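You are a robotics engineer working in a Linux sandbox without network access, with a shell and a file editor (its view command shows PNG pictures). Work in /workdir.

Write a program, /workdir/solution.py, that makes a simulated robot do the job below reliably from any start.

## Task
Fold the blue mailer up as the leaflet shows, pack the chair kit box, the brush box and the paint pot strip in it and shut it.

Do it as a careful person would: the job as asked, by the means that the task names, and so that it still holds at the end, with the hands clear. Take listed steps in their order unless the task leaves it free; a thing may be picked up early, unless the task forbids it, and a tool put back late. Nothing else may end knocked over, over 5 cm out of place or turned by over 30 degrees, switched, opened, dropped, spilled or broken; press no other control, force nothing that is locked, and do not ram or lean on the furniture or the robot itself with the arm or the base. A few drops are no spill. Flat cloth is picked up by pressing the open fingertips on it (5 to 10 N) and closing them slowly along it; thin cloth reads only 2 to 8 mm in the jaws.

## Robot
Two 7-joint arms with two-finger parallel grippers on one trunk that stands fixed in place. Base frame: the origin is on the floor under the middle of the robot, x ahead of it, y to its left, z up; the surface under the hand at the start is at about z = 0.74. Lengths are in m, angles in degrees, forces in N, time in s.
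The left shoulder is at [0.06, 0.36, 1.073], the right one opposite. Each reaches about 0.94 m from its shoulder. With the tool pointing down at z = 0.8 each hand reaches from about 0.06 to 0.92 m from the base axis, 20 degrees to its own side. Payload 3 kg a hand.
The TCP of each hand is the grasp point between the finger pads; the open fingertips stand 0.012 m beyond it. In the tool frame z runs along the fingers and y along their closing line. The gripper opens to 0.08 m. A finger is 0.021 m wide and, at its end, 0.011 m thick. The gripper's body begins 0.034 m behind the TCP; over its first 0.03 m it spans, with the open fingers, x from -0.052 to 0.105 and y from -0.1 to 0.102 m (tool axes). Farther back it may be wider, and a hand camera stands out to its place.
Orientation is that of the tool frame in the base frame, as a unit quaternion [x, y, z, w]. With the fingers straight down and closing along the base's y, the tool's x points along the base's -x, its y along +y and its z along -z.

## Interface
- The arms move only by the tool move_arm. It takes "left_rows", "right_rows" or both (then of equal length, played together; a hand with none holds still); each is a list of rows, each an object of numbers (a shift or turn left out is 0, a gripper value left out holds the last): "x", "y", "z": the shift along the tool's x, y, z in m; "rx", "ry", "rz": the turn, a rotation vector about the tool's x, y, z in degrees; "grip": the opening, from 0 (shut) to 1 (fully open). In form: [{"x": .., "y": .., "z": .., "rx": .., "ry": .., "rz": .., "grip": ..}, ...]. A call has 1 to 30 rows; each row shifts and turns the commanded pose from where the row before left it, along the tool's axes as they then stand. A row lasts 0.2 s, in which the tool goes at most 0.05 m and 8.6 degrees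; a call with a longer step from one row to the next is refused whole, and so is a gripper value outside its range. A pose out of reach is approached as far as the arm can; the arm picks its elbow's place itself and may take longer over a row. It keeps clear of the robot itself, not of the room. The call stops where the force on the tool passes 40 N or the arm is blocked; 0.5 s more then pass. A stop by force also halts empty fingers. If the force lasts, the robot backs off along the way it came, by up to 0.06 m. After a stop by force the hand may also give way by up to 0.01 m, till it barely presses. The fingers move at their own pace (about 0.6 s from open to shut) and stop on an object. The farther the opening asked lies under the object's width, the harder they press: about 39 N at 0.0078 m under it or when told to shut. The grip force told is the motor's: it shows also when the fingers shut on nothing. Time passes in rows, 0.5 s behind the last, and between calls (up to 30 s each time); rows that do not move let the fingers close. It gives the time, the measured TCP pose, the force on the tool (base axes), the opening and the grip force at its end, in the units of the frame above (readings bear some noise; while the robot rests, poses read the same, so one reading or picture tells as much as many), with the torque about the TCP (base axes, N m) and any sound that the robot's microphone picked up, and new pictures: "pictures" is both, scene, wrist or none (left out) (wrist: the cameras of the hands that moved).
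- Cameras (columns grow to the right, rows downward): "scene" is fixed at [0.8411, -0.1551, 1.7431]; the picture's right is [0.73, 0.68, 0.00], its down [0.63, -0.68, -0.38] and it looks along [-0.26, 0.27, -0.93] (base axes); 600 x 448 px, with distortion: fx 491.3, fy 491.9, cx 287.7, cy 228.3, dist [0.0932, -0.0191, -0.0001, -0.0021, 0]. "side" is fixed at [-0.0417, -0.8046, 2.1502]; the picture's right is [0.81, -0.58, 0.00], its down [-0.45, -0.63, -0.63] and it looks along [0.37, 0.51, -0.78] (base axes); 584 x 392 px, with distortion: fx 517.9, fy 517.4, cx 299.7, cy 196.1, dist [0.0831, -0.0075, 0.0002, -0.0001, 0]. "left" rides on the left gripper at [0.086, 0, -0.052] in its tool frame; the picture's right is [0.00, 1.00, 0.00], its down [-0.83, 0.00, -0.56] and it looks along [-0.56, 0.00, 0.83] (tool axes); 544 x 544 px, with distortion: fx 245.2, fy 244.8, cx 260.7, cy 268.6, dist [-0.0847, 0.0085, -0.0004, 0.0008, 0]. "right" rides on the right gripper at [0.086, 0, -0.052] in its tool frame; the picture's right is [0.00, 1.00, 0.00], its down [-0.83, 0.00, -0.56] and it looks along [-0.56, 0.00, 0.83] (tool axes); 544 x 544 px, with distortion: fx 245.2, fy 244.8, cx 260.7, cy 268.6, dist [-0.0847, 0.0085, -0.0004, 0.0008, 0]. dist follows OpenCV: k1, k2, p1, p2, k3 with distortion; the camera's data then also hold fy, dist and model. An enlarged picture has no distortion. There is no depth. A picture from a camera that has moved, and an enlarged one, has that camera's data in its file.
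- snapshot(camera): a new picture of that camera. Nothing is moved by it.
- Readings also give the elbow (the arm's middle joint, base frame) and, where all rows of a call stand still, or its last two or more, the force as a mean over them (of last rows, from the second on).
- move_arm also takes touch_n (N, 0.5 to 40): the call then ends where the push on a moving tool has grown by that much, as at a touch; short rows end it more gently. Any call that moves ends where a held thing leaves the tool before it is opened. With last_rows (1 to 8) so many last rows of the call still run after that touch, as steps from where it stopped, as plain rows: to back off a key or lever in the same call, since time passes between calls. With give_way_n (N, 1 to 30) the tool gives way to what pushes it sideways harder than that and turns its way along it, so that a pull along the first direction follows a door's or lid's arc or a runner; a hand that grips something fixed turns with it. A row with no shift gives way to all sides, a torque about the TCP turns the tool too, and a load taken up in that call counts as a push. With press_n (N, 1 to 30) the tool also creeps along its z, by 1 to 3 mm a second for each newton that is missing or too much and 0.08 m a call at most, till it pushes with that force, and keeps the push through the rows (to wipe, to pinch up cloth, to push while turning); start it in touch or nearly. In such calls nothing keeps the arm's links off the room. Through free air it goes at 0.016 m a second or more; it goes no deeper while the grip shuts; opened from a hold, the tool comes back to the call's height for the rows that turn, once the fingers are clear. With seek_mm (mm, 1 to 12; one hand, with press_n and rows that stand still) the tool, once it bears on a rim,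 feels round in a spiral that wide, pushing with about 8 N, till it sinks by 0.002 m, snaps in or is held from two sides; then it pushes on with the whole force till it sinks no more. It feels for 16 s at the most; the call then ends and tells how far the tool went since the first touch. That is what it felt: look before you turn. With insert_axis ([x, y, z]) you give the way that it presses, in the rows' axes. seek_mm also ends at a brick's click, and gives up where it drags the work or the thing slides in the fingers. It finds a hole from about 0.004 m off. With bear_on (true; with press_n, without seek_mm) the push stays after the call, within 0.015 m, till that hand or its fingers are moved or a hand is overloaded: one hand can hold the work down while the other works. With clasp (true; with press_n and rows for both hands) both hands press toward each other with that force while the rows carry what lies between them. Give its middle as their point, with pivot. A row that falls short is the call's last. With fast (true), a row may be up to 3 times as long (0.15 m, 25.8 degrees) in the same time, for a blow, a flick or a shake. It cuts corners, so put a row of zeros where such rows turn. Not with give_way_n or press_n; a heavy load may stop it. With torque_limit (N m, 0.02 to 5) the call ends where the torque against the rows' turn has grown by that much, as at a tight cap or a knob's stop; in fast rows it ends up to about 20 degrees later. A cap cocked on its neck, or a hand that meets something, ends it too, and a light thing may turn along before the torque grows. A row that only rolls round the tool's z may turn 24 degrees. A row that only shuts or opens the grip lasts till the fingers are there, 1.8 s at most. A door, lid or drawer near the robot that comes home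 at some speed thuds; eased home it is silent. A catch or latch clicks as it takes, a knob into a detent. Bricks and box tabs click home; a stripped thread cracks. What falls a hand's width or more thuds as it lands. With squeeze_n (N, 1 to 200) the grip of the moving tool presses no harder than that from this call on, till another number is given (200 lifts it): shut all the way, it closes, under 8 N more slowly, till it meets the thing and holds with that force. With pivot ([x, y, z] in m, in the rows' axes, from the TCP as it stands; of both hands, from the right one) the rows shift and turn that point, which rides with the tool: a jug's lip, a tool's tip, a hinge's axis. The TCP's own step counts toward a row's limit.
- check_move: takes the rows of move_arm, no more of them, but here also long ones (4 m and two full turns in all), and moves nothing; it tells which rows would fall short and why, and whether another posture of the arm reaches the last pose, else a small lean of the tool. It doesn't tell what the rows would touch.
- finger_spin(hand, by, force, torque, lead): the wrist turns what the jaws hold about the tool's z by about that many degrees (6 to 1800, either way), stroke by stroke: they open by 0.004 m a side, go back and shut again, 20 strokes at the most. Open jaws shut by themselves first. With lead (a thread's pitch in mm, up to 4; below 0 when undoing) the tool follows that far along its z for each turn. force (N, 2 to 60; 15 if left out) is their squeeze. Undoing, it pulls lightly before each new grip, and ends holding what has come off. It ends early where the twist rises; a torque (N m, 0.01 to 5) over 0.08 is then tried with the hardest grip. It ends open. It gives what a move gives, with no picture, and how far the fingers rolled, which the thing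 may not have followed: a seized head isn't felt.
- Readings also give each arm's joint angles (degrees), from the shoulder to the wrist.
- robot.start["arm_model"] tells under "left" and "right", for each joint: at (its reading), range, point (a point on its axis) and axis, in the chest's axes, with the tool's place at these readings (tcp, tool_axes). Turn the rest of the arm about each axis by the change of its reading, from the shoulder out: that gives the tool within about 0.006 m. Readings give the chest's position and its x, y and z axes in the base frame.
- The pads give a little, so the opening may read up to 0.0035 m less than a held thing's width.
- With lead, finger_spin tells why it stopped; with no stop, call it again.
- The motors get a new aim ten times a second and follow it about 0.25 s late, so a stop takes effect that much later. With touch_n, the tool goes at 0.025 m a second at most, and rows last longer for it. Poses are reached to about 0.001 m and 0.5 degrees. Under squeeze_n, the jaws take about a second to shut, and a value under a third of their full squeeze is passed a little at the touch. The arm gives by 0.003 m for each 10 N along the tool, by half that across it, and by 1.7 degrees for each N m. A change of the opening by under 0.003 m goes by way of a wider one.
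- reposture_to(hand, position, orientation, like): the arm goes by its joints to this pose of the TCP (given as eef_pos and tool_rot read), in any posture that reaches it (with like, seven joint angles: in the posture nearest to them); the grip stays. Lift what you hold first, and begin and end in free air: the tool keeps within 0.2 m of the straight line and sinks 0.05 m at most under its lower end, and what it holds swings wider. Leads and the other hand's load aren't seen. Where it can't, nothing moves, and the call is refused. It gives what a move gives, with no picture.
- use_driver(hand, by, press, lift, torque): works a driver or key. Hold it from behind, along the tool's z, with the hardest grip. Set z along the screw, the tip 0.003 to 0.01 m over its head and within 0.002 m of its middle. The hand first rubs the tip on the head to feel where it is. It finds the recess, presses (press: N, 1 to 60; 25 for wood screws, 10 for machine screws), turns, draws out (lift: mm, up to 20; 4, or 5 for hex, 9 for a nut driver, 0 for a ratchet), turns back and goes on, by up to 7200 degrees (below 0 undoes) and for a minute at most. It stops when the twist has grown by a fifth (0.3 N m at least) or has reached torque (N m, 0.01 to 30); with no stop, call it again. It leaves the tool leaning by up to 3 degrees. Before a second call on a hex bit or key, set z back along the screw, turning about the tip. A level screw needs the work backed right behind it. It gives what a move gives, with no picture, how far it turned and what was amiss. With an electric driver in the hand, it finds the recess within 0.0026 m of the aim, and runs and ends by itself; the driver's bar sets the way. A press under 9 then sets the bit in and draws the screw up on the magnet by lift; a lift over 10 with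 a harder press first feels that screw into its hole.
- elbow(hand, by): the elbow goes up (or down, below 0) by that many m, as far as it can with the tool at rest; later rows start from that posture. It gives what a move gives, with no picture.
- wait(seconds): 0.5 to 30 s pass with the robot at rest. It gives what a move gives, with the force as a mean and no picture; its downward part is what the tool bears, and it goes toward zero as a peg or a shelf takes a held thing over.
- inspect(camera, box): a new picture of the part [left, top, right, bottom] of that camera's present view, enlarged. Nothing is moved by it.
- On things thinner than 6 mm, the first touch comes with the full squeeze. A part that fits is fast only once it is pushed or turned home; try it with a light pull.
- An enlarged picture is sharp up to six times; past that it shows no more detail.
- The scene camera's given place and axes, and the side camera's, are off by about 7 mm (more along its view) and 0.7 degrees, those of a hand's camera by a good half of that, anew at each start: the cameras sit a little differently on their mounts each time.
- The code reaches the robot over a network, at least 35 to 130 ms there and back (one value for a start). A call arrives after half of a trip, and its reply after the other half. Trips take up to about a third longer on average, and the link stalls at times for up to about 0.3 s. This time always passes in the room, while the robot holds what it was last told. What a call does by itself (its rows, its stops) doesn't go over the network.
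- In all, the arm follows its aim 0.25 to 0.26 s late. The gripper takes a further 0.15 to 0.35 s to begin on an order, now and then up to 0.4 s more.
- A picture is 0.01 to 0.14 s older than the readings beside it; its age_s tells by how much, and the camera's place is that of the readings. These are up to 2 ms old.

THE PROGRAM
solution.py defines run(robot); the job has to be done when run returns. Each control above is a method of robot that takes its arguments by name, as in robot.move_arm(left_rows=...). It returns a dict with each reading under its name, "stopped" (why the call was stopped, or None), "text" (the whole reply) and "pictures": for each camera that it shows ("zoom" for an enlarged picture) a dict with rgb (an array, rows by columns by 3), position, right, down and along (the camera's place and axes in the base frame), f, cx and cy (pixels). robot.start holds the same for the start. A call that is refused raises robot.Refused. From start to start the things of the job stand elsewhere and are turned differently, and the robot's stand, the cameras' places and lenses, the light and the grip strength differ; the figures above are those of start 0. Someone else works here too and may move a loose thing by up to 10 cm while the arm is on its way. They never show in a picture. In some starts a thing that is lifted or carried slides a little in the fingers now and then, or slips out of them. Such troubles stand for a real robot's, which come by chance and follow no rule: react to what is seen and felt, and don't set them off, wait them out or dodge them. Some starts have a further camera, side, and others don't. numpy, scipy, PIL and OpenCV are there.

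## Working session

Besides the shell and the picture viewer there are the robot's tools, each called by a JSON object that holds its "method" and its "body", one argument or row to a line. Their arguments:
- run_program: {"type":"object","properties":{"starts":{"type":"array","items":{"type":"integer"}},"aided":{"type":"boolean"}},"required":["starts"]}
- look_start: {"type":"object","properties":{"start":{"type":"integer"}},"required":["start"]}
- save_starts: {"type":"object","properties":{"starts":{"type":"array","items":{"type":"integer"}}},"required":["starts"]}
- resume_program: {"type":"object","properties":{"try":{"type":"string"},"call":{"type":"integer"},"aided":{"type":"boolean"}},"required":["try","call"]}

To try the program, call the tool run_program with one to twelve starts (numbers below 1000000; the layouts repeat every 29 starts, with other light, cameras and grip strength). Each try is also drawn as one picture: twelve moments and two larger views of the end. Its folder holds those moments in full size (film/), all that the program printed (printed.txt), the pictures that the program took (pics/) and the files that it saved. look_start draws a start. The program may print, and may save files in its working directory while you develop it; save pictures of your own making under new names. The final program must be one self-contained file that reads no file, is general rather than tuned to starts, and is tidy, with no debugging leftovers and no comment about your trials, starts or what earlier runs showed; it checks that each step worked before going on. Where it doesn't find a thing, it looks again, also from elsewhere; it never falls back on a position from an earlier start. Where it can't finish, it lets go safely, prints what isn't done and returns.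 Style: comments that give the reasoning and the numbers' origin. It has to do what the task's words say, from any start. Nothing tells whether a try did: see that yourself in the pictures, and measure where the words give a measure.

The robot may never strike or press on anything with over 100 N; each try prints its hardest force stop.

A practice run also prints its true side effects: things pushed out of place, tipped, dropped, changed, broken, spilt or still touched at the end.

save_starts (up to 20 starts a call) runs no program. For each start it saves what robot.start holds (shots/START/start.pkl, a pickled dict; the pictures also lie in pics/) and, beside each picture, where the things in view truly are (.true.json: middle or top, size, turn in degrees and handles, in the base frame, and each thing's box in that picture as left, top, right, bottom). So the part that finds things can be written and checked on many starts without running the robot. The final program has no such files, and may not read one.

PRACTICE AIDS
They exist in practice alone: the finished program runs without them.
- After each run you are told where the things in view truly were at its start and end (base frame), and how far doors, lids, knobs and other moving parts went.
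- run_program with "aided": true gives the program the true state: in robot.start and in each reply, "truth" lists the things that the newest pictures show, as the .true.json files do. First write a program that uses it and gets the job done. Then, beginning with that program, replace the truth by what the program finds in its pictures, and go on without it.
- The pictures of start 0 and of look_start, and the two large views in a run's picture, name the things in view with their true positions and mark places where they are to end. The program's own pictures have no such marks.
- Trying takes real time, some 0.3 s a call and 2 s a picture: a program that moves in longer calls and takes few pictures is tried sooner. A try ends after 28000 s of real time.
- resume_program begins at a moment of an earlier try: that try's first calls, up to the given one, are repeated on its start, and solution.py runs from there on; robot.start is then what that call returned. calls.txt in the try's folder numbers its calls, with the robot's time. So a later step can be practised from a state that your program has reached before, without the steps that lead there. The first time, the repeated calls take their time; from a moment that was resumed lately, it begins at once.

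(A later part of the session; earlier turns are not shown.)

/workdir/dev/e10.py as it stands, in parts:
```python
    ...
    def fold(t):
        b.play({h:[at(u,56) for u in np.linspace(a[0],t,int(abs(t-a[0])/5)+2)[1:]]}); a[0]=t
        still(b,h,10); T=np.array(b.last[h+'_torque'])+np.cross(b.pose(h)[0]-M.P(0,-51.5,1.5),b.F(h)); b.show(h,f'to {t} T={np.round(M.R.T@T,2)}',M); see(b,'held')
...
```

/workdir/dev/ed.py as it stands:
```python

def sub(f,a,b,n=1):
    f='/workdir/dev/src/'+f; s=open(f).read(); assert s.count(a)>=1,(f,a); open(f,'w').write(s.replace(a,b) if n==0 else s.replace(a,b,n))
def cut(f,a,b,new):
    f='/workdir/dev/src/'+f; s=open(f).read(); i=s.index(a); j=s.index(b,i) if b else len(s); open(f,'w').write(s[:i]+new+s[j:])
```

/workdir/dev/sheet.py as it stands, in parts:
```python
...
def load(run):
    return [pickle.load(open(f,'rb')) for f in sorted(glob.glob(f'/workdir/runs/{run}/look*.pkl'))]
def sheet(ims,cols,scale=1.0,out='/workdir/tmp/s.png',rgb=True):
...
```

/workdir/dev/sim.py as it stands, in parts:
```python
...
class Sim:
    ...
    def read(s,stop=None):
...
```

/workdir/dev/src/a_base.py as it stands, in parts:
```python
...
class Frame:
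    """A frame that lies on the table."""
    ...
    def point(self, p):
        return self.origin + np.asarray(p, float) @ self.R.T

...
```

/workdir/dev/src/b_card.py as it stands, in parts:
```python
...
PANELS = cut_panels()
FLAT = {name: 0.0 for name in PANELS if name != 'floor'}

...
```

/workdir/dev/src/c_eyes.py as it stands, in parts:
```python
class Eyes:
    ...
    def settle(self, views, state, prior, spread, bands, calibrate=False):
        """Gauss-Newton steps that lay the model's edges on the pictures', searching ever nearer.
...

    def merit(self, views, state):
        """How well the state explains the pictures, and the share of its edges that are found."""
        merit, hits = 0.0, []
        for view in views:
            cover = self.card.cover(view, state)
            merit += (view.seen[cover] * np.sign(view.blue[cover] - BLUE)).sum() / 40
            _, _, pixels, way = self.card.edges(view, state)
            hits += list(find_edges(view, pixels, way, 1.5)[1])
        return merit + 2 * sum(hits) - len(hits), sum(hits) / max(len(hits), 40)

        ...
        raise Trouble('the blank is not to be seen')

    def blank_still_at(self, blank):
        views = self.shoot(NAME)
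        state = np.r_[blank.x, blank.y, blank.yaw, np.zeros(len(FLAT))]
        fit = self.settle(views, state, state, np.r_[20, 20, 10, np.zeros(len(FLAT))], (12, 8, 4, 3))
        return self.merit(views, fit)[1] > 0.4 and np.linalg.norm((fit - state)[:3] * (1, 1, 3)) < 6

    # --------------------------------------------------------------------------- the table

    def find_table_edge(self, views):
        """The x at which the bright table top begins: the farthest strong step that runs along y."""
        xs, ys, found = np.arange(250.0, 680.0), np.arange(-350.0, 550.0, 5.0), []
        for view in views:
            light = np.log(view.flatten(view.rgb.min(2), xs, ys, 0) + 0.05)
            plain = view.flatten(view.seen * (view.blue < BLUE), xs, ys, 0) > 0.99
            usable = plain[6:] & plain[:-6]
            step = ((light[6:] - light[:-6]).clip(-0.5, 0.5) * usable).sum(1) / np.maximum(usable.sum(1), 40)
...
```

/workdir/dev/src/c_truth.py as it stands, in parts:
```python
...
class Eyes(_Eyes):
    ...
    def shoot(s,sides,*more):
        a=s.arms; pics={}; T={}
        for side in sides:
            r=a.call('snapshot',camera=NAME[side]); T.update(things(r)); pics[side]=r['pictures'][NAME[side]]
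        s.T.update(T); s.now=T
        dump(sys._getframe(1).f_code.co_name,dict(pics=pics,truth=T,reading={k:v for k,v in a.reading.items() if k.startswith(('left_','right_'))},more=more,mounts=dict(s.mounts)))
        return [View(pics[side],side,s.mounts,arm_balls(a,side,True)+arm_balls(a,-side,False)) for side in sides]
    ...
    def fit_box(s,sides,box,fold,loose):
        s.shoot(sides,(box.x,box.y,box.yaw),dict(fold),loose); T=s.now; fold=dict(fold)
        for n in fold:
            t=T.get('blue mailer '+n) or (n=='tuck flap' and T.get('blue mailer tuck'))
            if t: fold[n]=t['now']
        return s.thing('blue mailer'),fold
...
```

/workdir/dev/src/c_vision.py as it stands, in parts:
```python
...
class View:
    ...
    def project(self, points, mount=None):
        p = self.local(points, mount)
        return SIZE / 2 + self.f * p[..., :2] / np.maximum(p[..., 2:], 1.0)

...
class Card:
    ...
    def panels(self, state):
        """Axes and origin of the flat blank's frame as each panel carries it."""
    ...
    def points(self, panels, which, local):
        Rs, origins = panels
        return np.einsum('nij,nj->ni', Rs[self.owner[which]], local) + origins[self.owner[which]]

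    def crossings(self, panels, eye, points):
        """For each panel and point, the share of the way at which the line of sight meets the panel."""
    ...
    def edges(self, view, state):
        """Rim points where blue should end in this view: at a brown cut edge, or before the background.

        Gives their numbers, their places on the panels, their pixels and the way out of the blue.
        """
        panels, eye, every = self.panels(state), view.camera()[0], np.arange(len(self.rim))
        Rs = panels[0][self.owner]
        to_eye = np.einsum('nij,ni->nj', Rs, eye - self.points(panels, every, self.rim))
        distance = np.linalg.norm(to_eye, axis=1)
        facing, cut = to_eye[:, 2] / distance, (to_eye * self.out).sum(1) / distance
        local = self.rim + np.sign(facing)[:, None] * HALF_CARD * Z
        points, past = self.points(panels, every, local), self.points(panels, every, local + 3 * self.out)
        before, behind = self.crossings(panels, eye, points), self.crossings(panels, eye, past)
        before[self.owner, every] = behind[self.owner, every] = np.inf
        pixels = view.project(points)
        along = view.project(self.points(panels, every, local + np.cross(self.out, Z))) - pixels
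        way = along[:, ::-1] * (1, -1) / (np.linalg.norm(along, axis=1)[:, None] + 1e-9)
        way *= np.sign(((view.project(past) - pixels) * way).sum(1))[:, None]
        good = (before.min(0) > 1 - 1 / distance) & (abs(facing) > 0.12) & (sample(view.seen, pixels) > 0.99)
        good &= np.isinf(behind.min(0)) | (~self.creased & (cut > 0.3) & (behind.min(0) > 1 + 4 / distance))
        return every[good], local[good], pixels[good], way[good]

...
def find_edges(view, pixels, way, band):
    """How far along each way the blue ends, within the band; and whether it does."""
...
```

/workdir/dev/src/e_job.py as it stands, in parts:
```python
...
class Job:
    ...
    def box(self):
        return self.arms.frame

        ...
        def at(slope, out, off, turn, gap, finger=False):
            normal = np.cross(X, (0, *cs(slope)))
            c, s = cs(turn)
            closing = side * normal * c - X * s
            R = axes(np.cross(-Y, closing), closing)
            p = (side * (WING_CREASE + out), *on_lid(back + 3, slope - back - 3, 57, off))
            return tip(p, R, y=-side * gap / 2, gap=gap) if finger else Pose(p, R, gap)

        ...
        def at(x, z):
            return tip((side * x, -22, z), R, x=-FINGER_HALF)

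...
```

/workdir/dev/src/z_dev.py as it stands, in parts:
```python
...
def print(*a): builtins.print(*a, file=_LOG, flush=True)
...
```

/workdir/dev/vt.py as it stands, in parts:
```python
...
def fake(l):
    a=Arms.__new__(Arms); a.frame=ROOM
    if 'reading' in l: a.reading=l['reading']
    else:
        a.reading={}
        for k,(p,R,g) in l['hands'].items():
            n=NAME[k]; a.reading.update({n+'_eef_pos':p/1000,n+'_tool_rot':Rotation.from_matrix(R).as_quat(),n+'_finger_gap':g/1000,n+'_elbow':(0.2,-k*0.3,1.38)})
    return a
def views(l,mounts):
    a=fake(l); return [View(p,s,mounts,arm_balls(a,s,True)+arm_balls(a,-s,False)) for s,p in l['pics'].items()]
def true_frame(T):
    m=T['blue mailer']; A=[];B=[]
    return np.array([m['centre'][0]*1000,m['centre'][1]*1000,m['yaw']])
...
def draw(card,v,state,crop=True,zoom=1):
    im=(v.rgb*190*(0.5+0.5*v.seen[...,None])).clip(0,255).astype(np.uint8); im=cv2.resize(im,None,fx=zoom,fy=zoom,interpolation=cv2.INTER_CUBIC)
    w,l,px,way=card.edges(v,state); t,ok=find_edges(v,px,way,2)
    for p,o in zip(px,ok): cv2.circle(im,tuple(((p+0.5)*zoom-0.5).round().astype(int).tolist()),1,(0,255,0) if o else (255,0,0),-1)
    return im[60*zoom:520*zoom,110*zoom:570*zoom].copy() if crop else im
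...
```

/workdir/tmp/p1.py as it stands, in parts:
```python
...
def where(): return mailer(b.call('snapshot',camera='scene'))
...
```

```bash
cd /workdir; ls runs/0*/look*fit_box.pkl | sed -E 's/\/look.*//' | uniq -c | tr '\n' ' '; cat dev/sheet.py
cat > tmp/fb.py <<'E'
import glob,pickle
def truth_state(l,card):
    T=l['truth']; fold=dict(l['more'][1]); known=[]
    for n in fold:
        t=T.get('blue mailer '+n)
        if t: fold[n]=t['now']; known.append(n)
    m=T['blue mailer']; st=np.r_[m['centre'][0]*1000,m['centre'][1]*1000,m['yaw'],list(fold.values())]
    # refine the frame on the middles of the plain panels
    names=[n for n in known if len(PANELS[n][3])==4 and 'inner' not in n and all(p in known or p=='floor' for p in [PANELS[n][0],PANELS[PANELS[n][0]][0] or 'floor'])]+['floor']
    def res(v):
        Rs,o=card.panels(np.r_[v,st[3:]])
        return np.r_[np.concatenate([(Rs[card.names.index(n)]@np.r_[np.mean(PANELS[n][3],0),0]+o[card.names.index(n)])[:2]-1000*np.array(T['blue mailer'+('' if n=='floor' else ' '+n)]['centre'][:2]) for n in names]),v[2]-st[2]]
    st[:3]=least_squares(res,st[:3]).x
    return st,known
FILES=sorted(glob.glob('/workdir/runs/06[3-9]*/look*fit_box.pkl')+glob.glob('/workdir/runs/07*/look*fit_box.pkl'))
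def short(n): return ''.join(w[0] for w in n.split()).upper()
def eyes_for(l):
    e=Eyes(fake(l)); e.mounts={k:v.copy() for k,v in l['mounts'].items()}; e.shoot=lambda sides: views(l,e.mounts); return e
E
python3 dev/vt.py <<'E'
exec(open('/workdir/tmp/fb.py').read())
I=[]
for f in [f for f in FILES if '065_start54' in f or '07' in f[14:17] or '068' in f]:
    l=pickle.load(open(f,'rb')); e=eyes_for(l); st,known=truth_state(l,e.card)
    V=e.shoot(0); t=time.time(); m=e.merit(V,st); print(f[14:],list(l['pics']),l['more'][2],np.round(m,2),round(time.time()-t,3))
    I.append(draw(e.card,V[0],st))
sheet(I[:12],4,0.8)
E
```

```text
      3 runs/063_start35       8 runs/063_start37       8 runs/063_start54       6 runs/064_start35       6 runs/064_start37       6 runs/064_start40       6 runs/064_start54       6 runs/065_start35       6 runs/065_start53       6 runs/065_start54       1 runs/068_start54       2 runs/070_start54       8 runs/072_start54       3 runs/074_start54 import pickle,glob,sys,cv2,numpy as np
def load(run):
    return [pickle.load(open(f,'rb')) for f in sorted(glob.glob(f'/workdir/runs/{run}/look*.pkl'))]
def sheet(ims,cols,scale=1.0,out='/workdir/tmp/s.png',rgb=True):
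    ims=[cv2.resize(i,None,fx=scale,fy=scale,interpolation=cv2.INTER_AREA) if scale!=1 else i for i in ims]
    ims=[cv2.cvtColor(i,cv2.COLOR_GRAY2BGR) if i.ndim==2 else i for i in ims]
    h=max(i.shape[0] for i in ims); w=max(i.shape[1] for i in ims)
    rows=(len(ims)+cols-1)//cols
    S=np.zeros((rows*h,cols*w,3),np.uint8)
    for k,i in enumerate(ims): S[k//cols*h:k//cols*h+i.shape[0],k%cols*w:k%cols*w+i.shape[1]]=i
    cv2.imwrite(out,S[...,::-1] if rgb else S)
065_start54/look006_fit_box.pkl [-1] ('back wall',) [1134.7    0.9] 0.007
065_start54/look007_fit_box.pkl [-1] ('back wall', 'lid', 'tuck flap') [1087.9    0.9] 0.005
065_start54/look008_fit_box.pkl [-1, 1] ('front wall', 'back wall') [2198.4    0.8] 0.009
065_start54/look009_fit_box.pkl [1] ('back wall', 'right back ear', 'right front ear') [897.4   0.6] 0.005
065_start54/look010_fit_box.pkl [-1, 1] ('back wall', 'lid', 'tuck flap') [1686.5    0.7] 0.009
065_start54/look011_fit_box.pkl [1] ('back wall', 'lid', 'tuck flap') [682.6   0.8] 0.005
068_start54/look001_fit_box.pkl [-1, 1] ('back wall', 'lid') [1390.     0.5] 0.009
070_start54/look152_fit_box.pkl [-1] ('left back ear', 'left front ear') [964.6   0.8] 0.005
070_start54/look153_fit_box.pkl [-1] () [634.5   0.7] 0.005
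072_start54/look177_fit_box.pkl [-1, 1] () [1442.1    0.8] 0.009
072_start54/look178_fit_box.pkl [-1] ('left lid wing',) [566.    0.8] 0.005
072_start54/look179_fit_box.pkl [-1, 1] () [1180.5    0.7] 0.009
072_start54/look180_fit_box.pkl [1] ('right lid wing',) [473.    0.6] 0.005
072_start54/look181_fit_box.pkl [-1, 1] () [1163.3    0.8] 0.009
072_start54/look191_fit_box.pkl [-1, 1] () [916.2   0.8] 0.009
072_start54/look192_fit_box.pkl [-1, 1] () [374.1   0.4] 0.009
072_start54/look193_fit_box.pkl [-1, 1] () [237.9   0.4] 0.009
074_start54/look305_fit_box.pkl [-1, 1] () [621.7   0.7] 0.009
074_start54/look306_fit_box.pkl [-1, 1] () [604.1   0.7] 0.009
074_start54/look307_fit_box.pkl [-1, 1] () [607.5   0.7] 0.009
```

View /workdir/tmp/s.png

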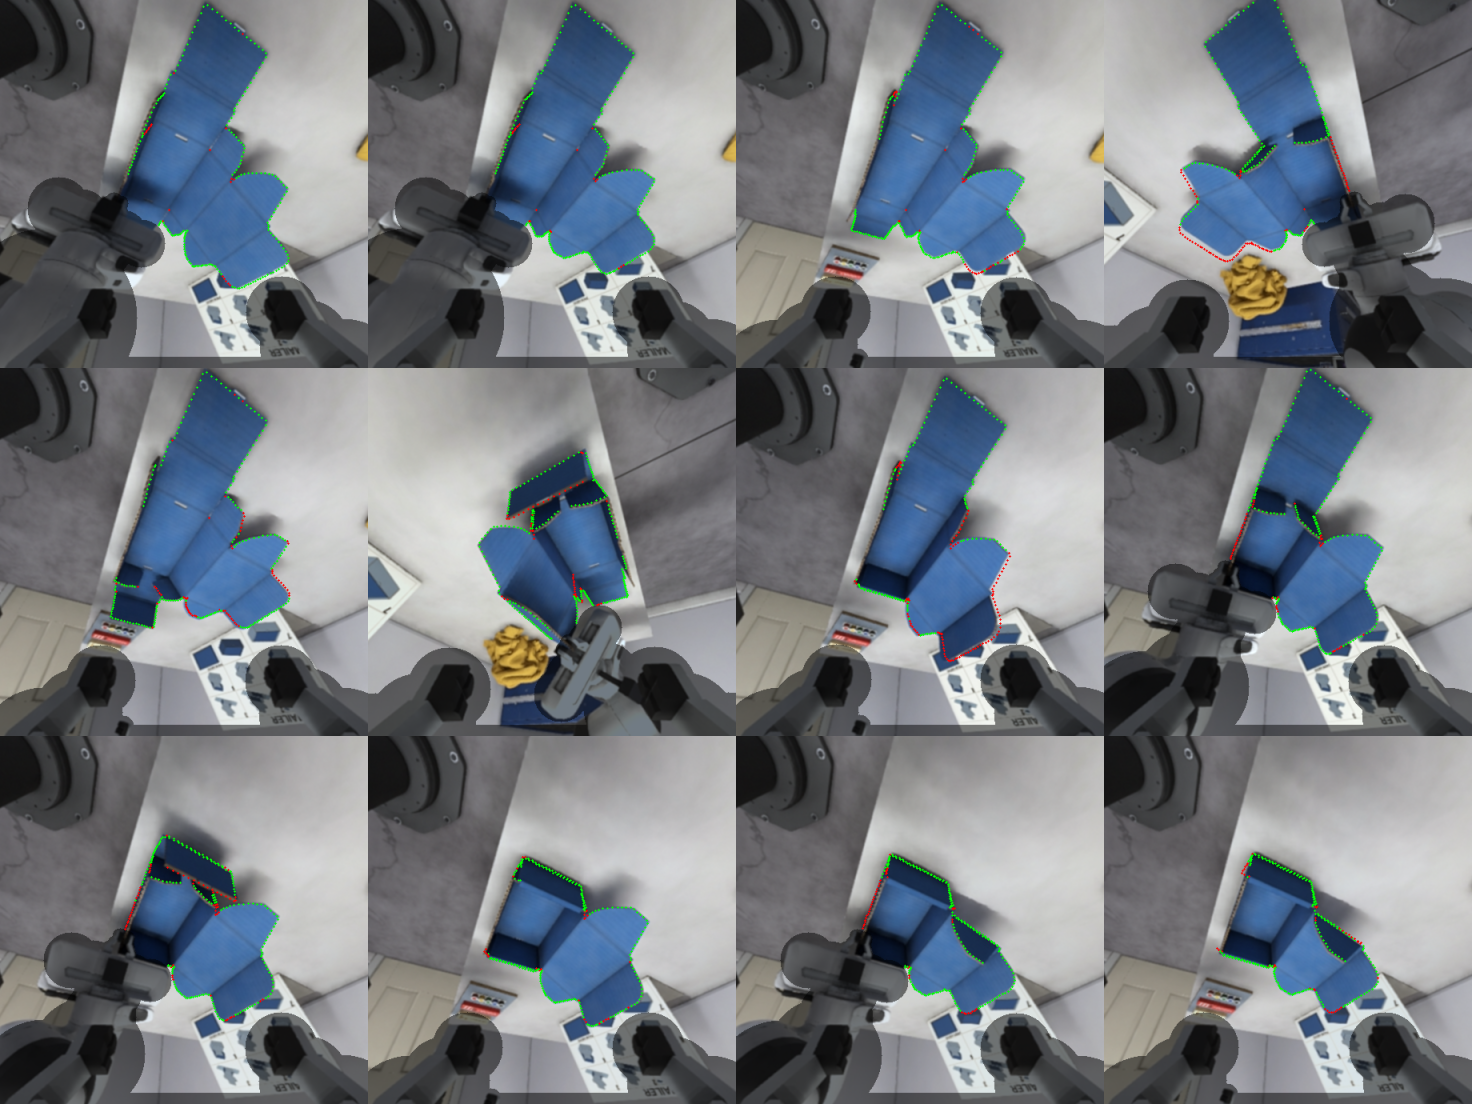

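```bash
cd /workdir; python3 - <<'E'
exec(open('/workdir/dev/ed.py').read())
sub('c_eyes.py','def merit(self, views, state):','def merit(self, views, state, band=1.5):')
sub('c_eyes.py','find_edges(view, pixels, way, 1.5)[1])','find_edges(view, pixels, way, band)[1])')
sub('c_eyes.py','''    # --------------------------------------------------------------------------- the table
''','''    # ------------------------------------------------------------------------------ the box

    def scan(self, views, state, tries):
        """Tries these changes of one number of the state after the other, and keeps the best."""
        for k, changes in tries:
            states = [state + change * (np.arange(len(state)) == k) for change in changes]
            state = max(states, key=lambda s: self.merit(views, s, 3.5)[0] - 0.2 * abs(s[k] - state[k]))
        return state

    def fit_box(self, sides, box, folds, loose):
        """The box's frame and its creases' angles, or None if the pictures do not fit the model.

        The fit starts from each of the folds.  The loose creases may be at any angle.
        """
        views, names = self.shoot(sides), list(FLAT)
        spread = np.r_[15, 15, 6, [25 if name in loose else 8 if name in SPINE else 2 for name in names]]
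        creases = [(3 + names.index(name), np.arange(-64, 65, 8)) for name in names if name in loose]
        for shift, turn in ((0, 0), (24, 8), (120, 40)):     # ever farther from where it should be
            place = [(k, np.linspace(-1, 1, 13) * most) for k, most in enumerate((shift, shift, turn)) if most]
            fits = []
            for fold in folds:
                state = np.r_[box.x, box.y, box.yaw, [fold[name] for name in names]]
                for bands in ((8, 6, 4), (4, 3, 2, 1.5, 1.5)):
                    state = self.scan(views, state, 2 * place + creases)
                    prior = np.where(spread > 8, state, np.r_[state[:3], [fold[name] for name in names]])
                    state = self.settle(views, state, prior, spread, bands)
                fits.append((*self.merit(views, state), state))
            _, share, state = max(fits, key=lambda fit: fit[0])
            if share > 0.62:
                return Frame(*state[:3]), {name: state[3 + k] for k, name in enumerate(names) if spread[3 + k] > 2}
        return None

    # --------------------------------------------------------------------------- the table
''')
sub('b_card.py',"FLAT = {name","SPINE = ('front wall', 'back wall', 'lid', 'tuck flap')      # these creases shift a little in any step\nFLAT = {name")
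E
cat > tmp/fbt.py <<'E'
exec(open('/workdir/tmp/fb.py').read())
E=[]
for f in FILES:
    l=pickle.load(open(f,'rb')); e=eyes_for(l); st,known=truth_state(l,e.card); box,fold,loose=l['more']
    t=time.time(); r=e.fit_box(0,Frame(*box),[fold],loose)
    if not r: print(f[14:],'NONE'); continue
    B,fo=r; s2=np.r_[B.x,B.y,B.yaw,[fo.get(n,fold[n]) for n in FLAT]]; d=s2-st
    print(f[14:-12],len(l['pics']),'prior',np.array(box)-st[:3],'err',d[:3],' '.join(f'{short(n)}{d[3+k]:+.0f}' for k,n in enumerate(FLAT) if n in known and n in fo and abs(d[3+k])>1.5),'%.2f'%e.merit(e.shoot(0),s2)[1],'%.1fs'%(time.time()-t))
    E.append(d[:3])
print(np.mean(E,0),np.std(E,0))
E
python3 dev/vt.py < tmp/fbt.py
```

```text
063_start35/look008 1 prior [-1.5 -1.3  0.2] err [-1.1 -0.5  0. ]  0.92 0.4s
063_start35/look009 1 prior [ 0.6 -0.9 -0.1] err [ 0.1 -0.3  0.2]  0.85 0.7s
063_start35/look010 2 prior [-1.  -0.  -0.4] err [-0.7  0.3  0.1]  0.72 1.1s
063_start37/look008 1 prior [-1.2  0.  -0. ] err [ 0.7 -0.3 -0. ]  0.90 0.4s
063_start37/look009_fit_box.pkl NONE
063_start37/look010 2 prior [-0.8 -1.  -0.7] err [ 0.3 -0.  -0. ] FW+39 TF+7 0.73 1.1s
063_start37/look011 1 prior [-0.  -0.3  0.2] err [ 0.6  0.3 -0.1] FW-3 L+2 0.83 0.7s
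063_start37/look012 2 prior [0.6 0.3 0.2] err [ 0.1  0.1 -0. ] TF+3 0.80 1.4s
063_start37/look013_fit_box.pkl NONE
063_start37/look014_fit_box.pkl NONE
063_start37/look015_fit_box.pkl NONE
063_start54/look008 1 prior [-1.1  2.6  0. ] err [-0.4  0.6 -0.1] L+2 0.92 0.4s
063_start54/look009_fit_box.pkl NONE
063_start54/look010 2 prior [-1.1 -0.  -0.1] err [-0.3  0.8 -0.1] FW+64 TF+30 0.70 1.1s
063_start54/look011 1 prior [-0.7 -1.   0.2] err [ 0.3  0.5 -0.1] FW-2 L+2 0.80 0.7s
063_start54/look012 2 prior [-0.2 -1.   0. ] err [-0.5  0.8 -0.1]  0.73 1.4s
063_start54/look013_fit_box.pkl NONE
063_start54/look014_fit_box.pkl NONE
063_start54/look015_fit_box.pkl NONE
064_start35/look006 1 prior [-0.3  0.2  0.3] err [-0.2 -0.2  0.2]  0.92 0.4s
064_start35/look007 1 prior [-0.1  0.   0. ] err [-0.  -0.4  0.3]  0.84 0.7s
064_start35/look008 2 prior [-3. -0. -1.] err [-0.3  0.2  0. ] FW+75 0.81 1.1s
064_start35/look009 1 prior [-0.4 -1.1  0.2] err [-0.1 -0.2  0.2] FW-2 0.89 0.7s
064_start35/look010 2 prior [-0.4  1.  -0.2] err [-0.7 -0.2 -0.2]  0.84 1.4s
064_start35/look011 1 prior [ 4.4 -1.  -0.1] err [-0.2  0.3  0.1]  0.76 0.7s
064_start37/look006 1 prior [-1.3  0.2  0.3] err [ 0.3 -0.   0.1] L+2 0.91 0.4s
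064_start37/look007 1 prior [ 1.2  0.  -0. ] err [ 0.5  0.2 -0.1]  0.86 0.7s
064_start37/look008 2 prior [-1.8 -0.9 -0.5] err [0.1 0.  0. ] FW+36 0.76 1.1s
064_start37/look009 1 prior [-1.5 -2.   0. ] err [-0.1  0.3  0.1] FW-3 0.84 0.7s
064_start37/look010 2 prior [ 0.1 -1.1 -0.1] err [0.  0.2 0. ]  0.87 1.4s
064_start37/look011 1 prior [10.1  1.9 -0.3] err [ 0.6  0.4 -0. ]  0.62 0.7s
064_start40/look010 1 prior [-1.1  0.7 -0.2] err [ 0.9  1.4 -0.2]  0.91 0.4s
064_start40/look011 1 prior [-0.  -0.3  0.4] err [ 0.1  1.1 -0.1]  0.89 0.7s
064_start40/look012 2 prior [-3.  -1.2 -1. ] err [ 0.6  1.1 -0.1] FW+38 0.71 1.1s
064_start40/look013 1 prior [-1.3 -3.  -0.2] err [ 0.4  0.1 -0. ] FW-2 0.86 0.7s
064_start40/look014 2 prior [ 1.6 -1.   0.2] err [ 0.9  1.1 -0.1]  0.86 1.4s
064_start40/look015 1 prior [ 6.9  2.7 -0.5] err [ 0.8  1.7 -0. ]  0.69 0.7s
064_start54/look008 1 prior [-1.2  0.7 -0.1] err [-0.7  0.6 -0.1] L+2 0.88 0.4s
064_start54/look009 1 prior [ 0.2  0.1 -0.3] err [-0.9  0.7 -0.1]  0.90 0.7s
064_start54/look010 2 prior [-2.  -0.2 -1. ] err [-1.1  0.8  0.1] FW+36 0.74 1.1s
064_start54/look011 1 prior [-2.4 -3.  -0.2] err [-1.   0.1  0.1] FW-2 0.86 0.7s
064_start54/look012 2 prior [ 0.9 -2.1  0.2] err [-0.5  0.9  0.1]  0.87 1.4s
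064_start54/look013 1 prior [10.9 -0.  -0. ] err [-0.3  1.4 -0. ] FW+2 0.68 0.7s
065_start35/look006 1 prior [-0.  0.  0.] err [ 0.1 -0.3  0.1]  0.92 0.4s
065_start35/look007 1 prior [-0.2  0.   0. ] err [-0.3 -0.2  0.2]  0.85 0.7s
065_start35/look008 2 prior [-2.1 -1.  -0.7] err [-0.5 -0.4  0.1] FW+57 0.74 1.1s
065_start35/look009 1 prior [-1.2 -1.  -0.2] err [-0.5 -0.2  0.4] FW-3 0.89 0.7s
065_start35/look010 2 prior [-0.2  1.8 -0.2] err [-0.7  0.1 -0. ]  0.88 1.4s
065_start35/look011 1 prior [ 6.9 -4.  -0. ] err [0.1 0.2 0.1]  0.70 0.7s
065_start53/look008 1 prior [ 0.8 -0.7 -0.2] err [0.1 1.1 0.1] L+3 0.88 0.4s
065_start53/look009 1 prior [-0.7  0.7 -0.3] err [-1.   1.  -0.1]  0.93 0.7s
065_start53/look010 2 prior [-1.7 -1.  -1.2] err [ 0.1  0.4 -0. ] FW+84 0.81 1.1s
065_start53/look011 1 prior [-1.6  0.   0.2] err [-0.   0.6  0. ] FW-2 0.87 0.7s
065_start53/look012 2 prior [ 0.3 -0.1 -0. ] err [-0.5  0.7  0. ]  0.85 1.4s
065_start53/look013 1 prior [ 8.   0.2 -0.4] err [ 0.1  0.7 -0. ] FW+2 0.71 0.7s
065_start54/look006 1 prior [-0.3  1.4  0. ] err [-0.8  0.5 -0.1] L+2 0.91 0.4s
065_start54/look007 1 prior [ 0.4 -0.8  0.2] err [-0.8  0.4 -0.1]  0.92 0.7s
065_start54/look008 2 prior [-2.2  0.  -0.9] err [-0.7  0.9  0. ] FW+38 0.73 1.1s
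065_start54/look009 1 prior [-1. -0.  0.] err [-0.5  0.   0.2]  0.87 0.7s
065_start54/look010 2 prior [ 0.5  1.1 -0. ] err [-0.7  1.  -0.1]  0.81 1.4s
065_start54/look011 1 prior [9.9 1.2 0.4] err [-0.4  1.7 -0. ]  0.77 0.7s
068_start54/look001 2 prior [-5.3  3.1 -0.4] err [-1.   0.8 -0.2] TF+2 0.85 1.2s
070_start54/look152 1 prior [-0.8 -0.5 -0.2] err [-0.4  0.9 -0.1] FW-3 L-2 0.83 0.6s
070_start54/look153 1 prior [-0.9 -0.1 -0. ] err [-0.4 -0.3  0.1] FW-3 0.74 0.3s
072_start54/look177 2 prior [-3.   0.4 -0. ] err [-0.2  0.5  0. ] TF+3 0.82 0.5s
072_start54/look178 1 prior [-1.1  0.9  0. ] err [-0.4 -1.3 -0.4] FW-4 BW-2 0.78 0.4s
072_start54/look179 2 prior [ 5.   2.4 -0.7] err [-0.7  0.3  0. ]  0.72 0.5s
072_start54/look180 1 prior [-1.9 -1.5 -0.3] err [-0.6  2.1  0.3] FW-2 BW-2 0.83 0.4s
072_start54/look181 2 prior [ 4.  -2.2  0. ] err [-0.  -0.1  0.2]  0.68 0.5s
072_start54/look191 2 prior [ 1.  -0.6 -0. ] err [-0.2  0.3 -0.1] TF+4 0.68 0.5s
072_start54/look192_fit_box.pkl NONE
072_start54/look193 2 prior [-39.    0.4  -0.7] err [0.5 0.3 0.1]  0.82 1.9s
074_start54/look305_fit_box.pkl NONE
074_start54/look306_fit_box.pkl NONE
074_start54/look307 2 prior [-0.1 -1.   0.6] err [-0.7  0.8  0. ] L-12 TF+17 0.63 0.5s
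[-0.2  0.4  0. ] [0.5 0.6 0.1]
```

```bash
cd /workdir; python3 dev/vt.py <<'E'
exec(open('/workdir/tmp/fb.py').read())
I=[]
for f,k in [('064_start37/look011',0),('072_start54/look191',0),('072_start54/look191',1),('074_start54/look307',0),('072_start54/look181',1),('065_start54/look008',1)]:
    l=pickle.load(open(f'/workdir/runs/{f}_fit_box.pkl','rb')); e=eyes_for(l); st,known=truth_state(l,e.card); V=e.shoot(0)
    st=e.settle(V,st,st,np.r_[5,5,2,np.full(len(FLAT),4)],(4,3,2,1.5))
    im=draw(e.card,V[k],st,crop=False,zoom=2); c=(V[k].project(Frame(*st[:3]).point((0,40,50)))*2).astype(int)
    I.append(im[max(c[1]-240,0):c[1]+240,c[0]-240:c[0]+240]); print(e.merit([V[k]],st))
sheet(I,3,1)
E
```

```text
(np.float64(686.5), np.float64(0.8566176470588235))
(np.float64(442.8999938964844), np.float64(0.7090301003344481))
(np.float64(441.6499938964844), np.float64(0.6677852348993288))
(np.float64(309.3999938964844), np.float64(0.7216981132075472))
(np.float64(563.9249877929688), np.float64(0.6510067114093959))
(np.float64(1200.2249755859375), np.float64(0.916030534351145))
```

View /workdir/tmp/s.png

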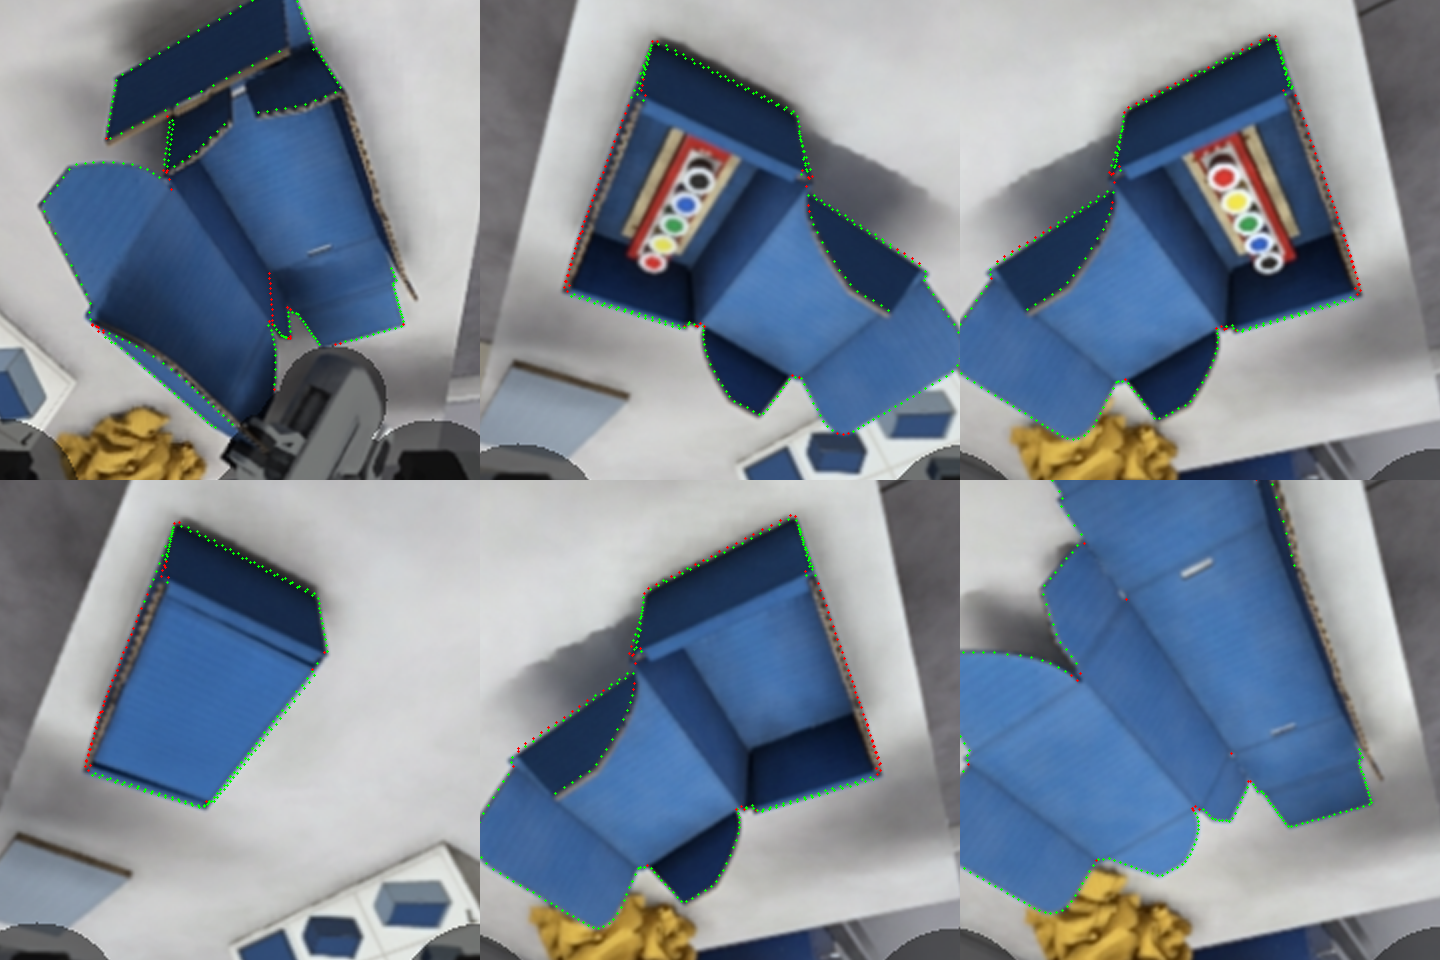

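```bash
cd /workdir; python3 - <<'E'
exec(open('/workdir/dev/ed.py').read())
sub('c_vision.py','''        before, behind = self.crossings(panels, eye, points), self.crossings(panels, eye, past)
''','''        before, behind = self.crossings(panels, eye, points), self.crossings(panels, eye, past)
        before = np.minimum(before, self.crossings(panels, eye, self.points(panels, every, local - 5 * self.out)))
''')
cut('c_eyes.py','    def scan(self','    # --------------------------------------------------------------------------- the table','''    def scan(self, views, state, tries):
        """Tries these values for one number of the state after the other, and keeps the best."""
        for k, values in tries:
            states = [np.r_[state[:k], value, state[k + 1:]] for value in (state[k], *values)]
            state = max(states, key=lambda s: self.merit(views, s, 3.5)[0] - 0.2 * abs(s[k] - state[k]))
        return state

    def fit_box(self, sides, box, folds, loose):
        """The box's frame and the angles of the creases that may have moved; None if the model does not fit.

        The fit starts from each of the folds.  The loose creases may be at any angle that card rests at.
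        """
        views, names, best = self.shoot(sides), list(FLAT), (-np.inf,)
        for shift, turn in ((0, 0), (24, 8), (120, 40)):     # ever farther from where it should be
            spread = np.r_[15, 15, 6, [25 if name in loose else 8 if name in SPINE else 2 for name in names]]
            tries = 2 * [(k, middle + np.linspace(-most, most, 13))
                         for k, (middle, most) in enumerate(((box.x, shift), (box.y, shift), (box.yaw, turn))) if most]
            tries += [(3 + k, np.arange(-96 if name == 'lid' else -16, 97, 8)) for k, name in enumerate(names) if name in loose]
            for fold in folds:
                start = state = np.r_[box.x, box.y, box.yaw, [fold[name] for name in names]]
                for bands in ((8, 6, 4), (4, 3, 2, 1.5, 1.5)):
                    state = self.scan(views, state, tries)
                    state = self.settle(views, state, np.where((spread > 8) | (spread == 6), state, start), spread, bands)
                best = max(best, (*self.merit(views, state), list(state)))
            _, share, state = best
            if share > 0.66:
                return Frame(*state[:3]), {name: state[3 + k] for k, name in enumerate(names) if spread[3 + k] > 2}
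            loose = (*loose, *SPINE)
        return None

''')
E
python3 dev/vt.py < tmp/fbt.py | awk '{print}' | cut -c1-130 | grep -E "NONE|063|07[0-9]_|FW|^\["
```

```text
063_start35/look008 1 prior [-1.5 -1.3  0.2] err [-1.1 -0.5  0. ]  0.92 0.5s
063_start35/look009 1 prior [ 0.6 -0.9 -0.1] err [ 0.1 -0.3  0.2]  0.85 0.9s
063_start35/look010 2 prior [-1.  -0.  -0.4] err [-0.7  0.3  0.1]  0.85 1.3s
063_start37/look008 1 prior [-1.2  0.  -0. ] err [ 0.7 -0.3 -0. ]  0.90 0.4s
063_start37/look009_fit_box.pkl NONE
063_start37/look010 2 prior [-0.8 -1.  -0.7] err [ 0.3 -0.  -0. ] FW+6 TF+5 0.86 1.3s
063_start37/look011 1 prior [-0.  -0.3  0.2] err [ 0.7  0.3 -0.1] FW-3 L+2 0.83 0.8s
063_start37/look012 2 prior [0.6 0.3 0.2] err [ 0.1  0.1 -0. ] TF+3 0.80 1.8s
063_start37/look013_fit_box.pkl NONE
063_start37/look014_fit_box.pkl NONE
063_start37/look015_fit_box.pkl NONE
063_start54/look008 1 prior [-1.1  2.6  0. ] err [-0.4  0.6 -0.1] L+2 0.92 0.5s
063_start54/look009_fit_box.pkl NONE
063_start54/look010 2 prior [-1.1 -0.  -0.1] err [-0.2  0.8 -0.1] FW+6 TF+5 0.87 1.5s
063_start54/look011 1 prior [-0.7 -1.   0.2] err [ 0.2  0.5 -0.1] FW-2 L+2 0.79 1.0s
063_start54/look012 2 prior [-0.2 -1.   0. ] err [-0.5  0.8 -0.1]  0.73 2.2s
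063_start54/look013_fit_box.pkl NONE
063_start54/look014_fit_box.pkl NONE
063_start54/look015_fit_box.pkl NONE
064_start35/look008 2 prior [-3. -0. -1.] err [-0.3  0.2  0. ] FW+6 0.84 1.4s
064_start35/look009 1 prior [-0.4 -1.1  0.2] err [-0.2 -0.2  0.2] FW-2 0.89 0.9s
064_start37/look008 2 prior [-1.8 -0.9 -0.5] err [0.2 0.  0. ] FW+5 0.86 1.2s
064_start37/look009 1 prior [-1.5 -2.   0. ] err [-0.2  0.4  0.1] FW-3 0.83 0.8s
064_start40/look012 2 prior [-3.  -1.2 -1. ] err [ 0.6  1.1 -0.1] FW+6 0.84 1.3s
064_start40/look013 1 prior [-1.3 -3.  -0.2] err [0.3 0.  0. ] FW-2 0.85 1.0s
064_start54/look010 2 prior [-2.  -0.2 -1. ] err [-0.9  0.8  0.1] FW+6 0.86 1.5s
064_start54/look011 1 prior [-2.4 -3.  -0.2] err [-1.   0.1  0.1] FW-2 0.85 0.9s
064_start54/look013 1 prior [10.9 -0.  -0. ] err [-0.4  2.  -0.1] FW+2 0.64 0.9s
065_start35/look008 2 prior [-2.1 -1.  -0.7] err [-0.5 -0.4  0.1] FW+5 0.85 1.3s
065_start35/look009 1 prior [-1.2 -1.  -0.2] err [-0.5 -0.2  0.4] FW-3 0.89 0.8s
065_start53/look010 2 prior [-1.7 -1.  -1.2] err [ 0.1  0.4 -0. ] FW+6 0.85 1.3s
065_start53/look011 1 prior [-1.6  0.   0.2] err [-0.1  0.6  0. ] FW-2 0.87 0.8s
065_start53/look013 1 prior [ 8.   0.2 -0.4] err [ 0.2  1.1 -0. ] FW+2 TF-9 0.62 0.9s
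065_start54/look008 2 prior [-2.2  0.  -0.9] err [-0.5  1.   0. ] FW+6 0.86 1.4s
070_start54/look152 1 prior [-0.8 -0.5 -0.2] err [-0.5  0.9 -0.1] FW-3 L-2 0.83 0.7s
070_start54/look153 1 prior [-0.9 -0.1 -0. ] err [-0.4 -0.4  0.1] FW-3 0.73 0.3s
072_start54/look177 2 prior [-3.   0.4 -0. ] err [-0.2  0.2  0.2] TF+3 0.84 0.6s
072_start54/look178 1 prior [-1.1  0.9  0. ] err [-0.2 -1.7 -0.3] BW-2 0.81 0.4s
072_start54/look179 2 prior [ 5.   2.4 -0.7] err [-0.8  0.6 -0. ]  0.76 0.5s
072_start54/look180 1 prior [-1.9 -1.5 -0.3] err [-0.5  2.7  0.2] BW-2 0.77 0.5s
072_start54/look181 2 prior [ 4.  -2.2  0. ] err [-0.1 -0.7  0.3]  0.73 0.5s
072_start54/look191 2 prior [ 1.  -0.6 -0. ] err [-0.3  0.  -0. ] TF+4 0.73 0.5s
072_start54/look192 2 prior [ 4.  -0.8 -2.6] err [-1.4  0.5 -0.4] L+2 0.76 4.3s
072_start54/look193 2 prior [-39.    0.4  -0.7] err [0.  0.4 0.1]  0.78 4.1s
074_start54/look305_fit_box.pkl NONE
074_start54/look306 2 prior [-0.1 -0.2  0.4] err [-0.4 -1.3 -0.1]  0.70 0.6s
074_start54/look307 2 prior [-0.1 -1.   0.6] err [-0.9 -1.7  0. ] L-11 TF+10 0.73 4.5s
[-0.2  0.4  0. ] [0.5 0.8 0.1]
```

```bash
cd /workdir; python3 - <<'E'
exec(open('/workdir/dev/ed.py').read())
cut('c_eyes.py','    def scan(self','    # --------------------------------------------------------------------------- the table','''    def scan(self, views, state, tries):
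        """Each try is {place in the state: values}; of all their combinations the best one is kept."""
        for grid in tries:
            states = np.tile(state, (1 + np.prod([len(values) for values in grid.values()]), 1))
            states[1:, list(grid)] = list(itertools.product(*grid.values()))
            state = max(states, key=lambda s: self.merit(views, s, 3.5)[0] - 0.2 * abs(s - state).sum())
        return state

    def fit_box(self, sides, box, folds, loose):
        """The box's frame and the angles of the creases that may have moved; None if the model does not fit.

        The fit starts from each of the folds.  The loose creases may be at any angle that card rests at.
        """
        views, names, best = self.shoot(sides), list(FLAT), (-np.inf,)

        def angles(*creases, step=8):
            return {3 + names.index(name): np.arange(-96 if name == 'lid' else -16, 101, step) for name in creases}

        for shift, turn in ((0, 0), (24, 8), (120, 40)):     # ever farther from where it should be
            spread = np.r_[15, 15, 15, [25 if name in loose else 8 if name in SPINE else 2 for name in names]]
            tries = [angles(name) for name in names if name in loose]
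            if shift:
                slide = np.linspace(-1, 1, 9)
                tries = [{0: box.x + shift * slide, 1: box.y + shift * slide}, {2: box.yaw + turn * slide},
                         angles('back wall', 'lid', step=14), angles('lid', 'tuck flap', step=14)] + tries
            for fold in folds:
                start = state = np.r_[box.x, box.y, box.yaw, [fold[name] for name in names]]
                for bands in ((12, 8, 6, 4) if shift else (8, 6, 4), (4, 3, 2, 1.5, 1.5)):
                    state = self.scan(views, state, tries)
                    state = self.settle(views, state, np.where(spread > 8, state, start), spread, bands)
                best = max(best, (*self.merit(views, state), list(state)))
            _, share, state = best
            if share > (0.68 if shift < 100 else 0.55):
                return Frame(*state[:3]), {name: state[3 + k] for k, name in enumerate(names) if spread[3 + k] > 2}
            loose = (*loose, *SPINE)
        return None

''')
E
sed -i "s/if not r: print(f\[14:\],'NONE'); continue/if not r: print(f[14:],'NONE',{short(n):round(st[3+k]) for k,n in enumerate(FLAT) if n in known and abs(st[3+k]-fold[n])>8},l['truth']['blue mailer']['tilt']); continue/" tmp/fbt.py
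python3 dev/vt.py < tmp/fbt.py | awk '{print}' | cut -c1-150 | grep -E "NONE|063|07[0-9]_|s$|^\[" | grep -v -E " (0\.[0-9]|1\.[0-9])s$"
```

```text
063_start37/look009 1 prior [-0.3 -0.  -0.2] err [ 0.3  0.4 -0.2]  0.89 6.0s
063_start37/look013_fit_box.pkl NONE {'BW': 49, 'L': 73, 'TF': 4} 15
063_start37/look014_fit_box.pkl NONE {} 13
063_start37/look015_fit_box.pkl NONE {} 12
063_start54/look009 1 prior [ 0.1  0.2 -0.6] err [-0.9  0.5 -0.2]  0.88 6.0s
063_start54/look013_fit_box.pkl NONE {'BW': 50, 'L': 74, 'TF': 3} 16
063_start54/look014_fit_box.pkl NONE {} 11
063_start54/look015_fit_box.pkl NONE {} 11
072_start54/look192 2 prior [ 4.  -0.8 -2.6] err [-1.3  0.6 -0.3] L+2 0.75 9.8s
072_start54/look193 2 prior [-39.    0.4  -0.7] err [0.1 0.5 0.1]  0.78 9.7s
074_start54/look305 2 prior [ 7.9  0.8 -4.6] err [-0.  -1.5 -0.2] BW+2 L-2 TF-3 0.65 19.0s
074_start54/look307 2 prior [-0.1 -1.   0.6] err [-0.7 -1.7  0. ] FW-5 L-11 TF+10 0.68 9.7s
[-0.2  0.4 -0. ] [0.5 0.8 0.1]
```

```bash
cd /workdir; python3 dev/vt.py <<'E'
exec(open('/workdir/tmp/fb.py').read())
I=[]
for n in ('182_find','183_refit','184_refit','187_refit','189_refit','190_refit'):
    l=pickle.load(open(f'/workdir/runs/072_start54/look{n}_things.pkl','rb')); e=eyes_for(l); v=e.shoot(0)[0]
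    I.append((v.rgb*190*(0.5+0.5*v.seen[...,None])).clip(0,255).astype(np.uint8)[60:520,110:570])
sheet(I,3,1)
print({k:v for k,v in l['truth']['paint pot strip'].items()})
E
```

```text
{'name': 'paint pot strip', 'centre': [0.542, -0.249, 0.76], 'size': [0.108, 0.022, 0.016], 'yaw': -6.0, 'tilt': 0, 'foot_top_z': [0.752, 0.768]}
```

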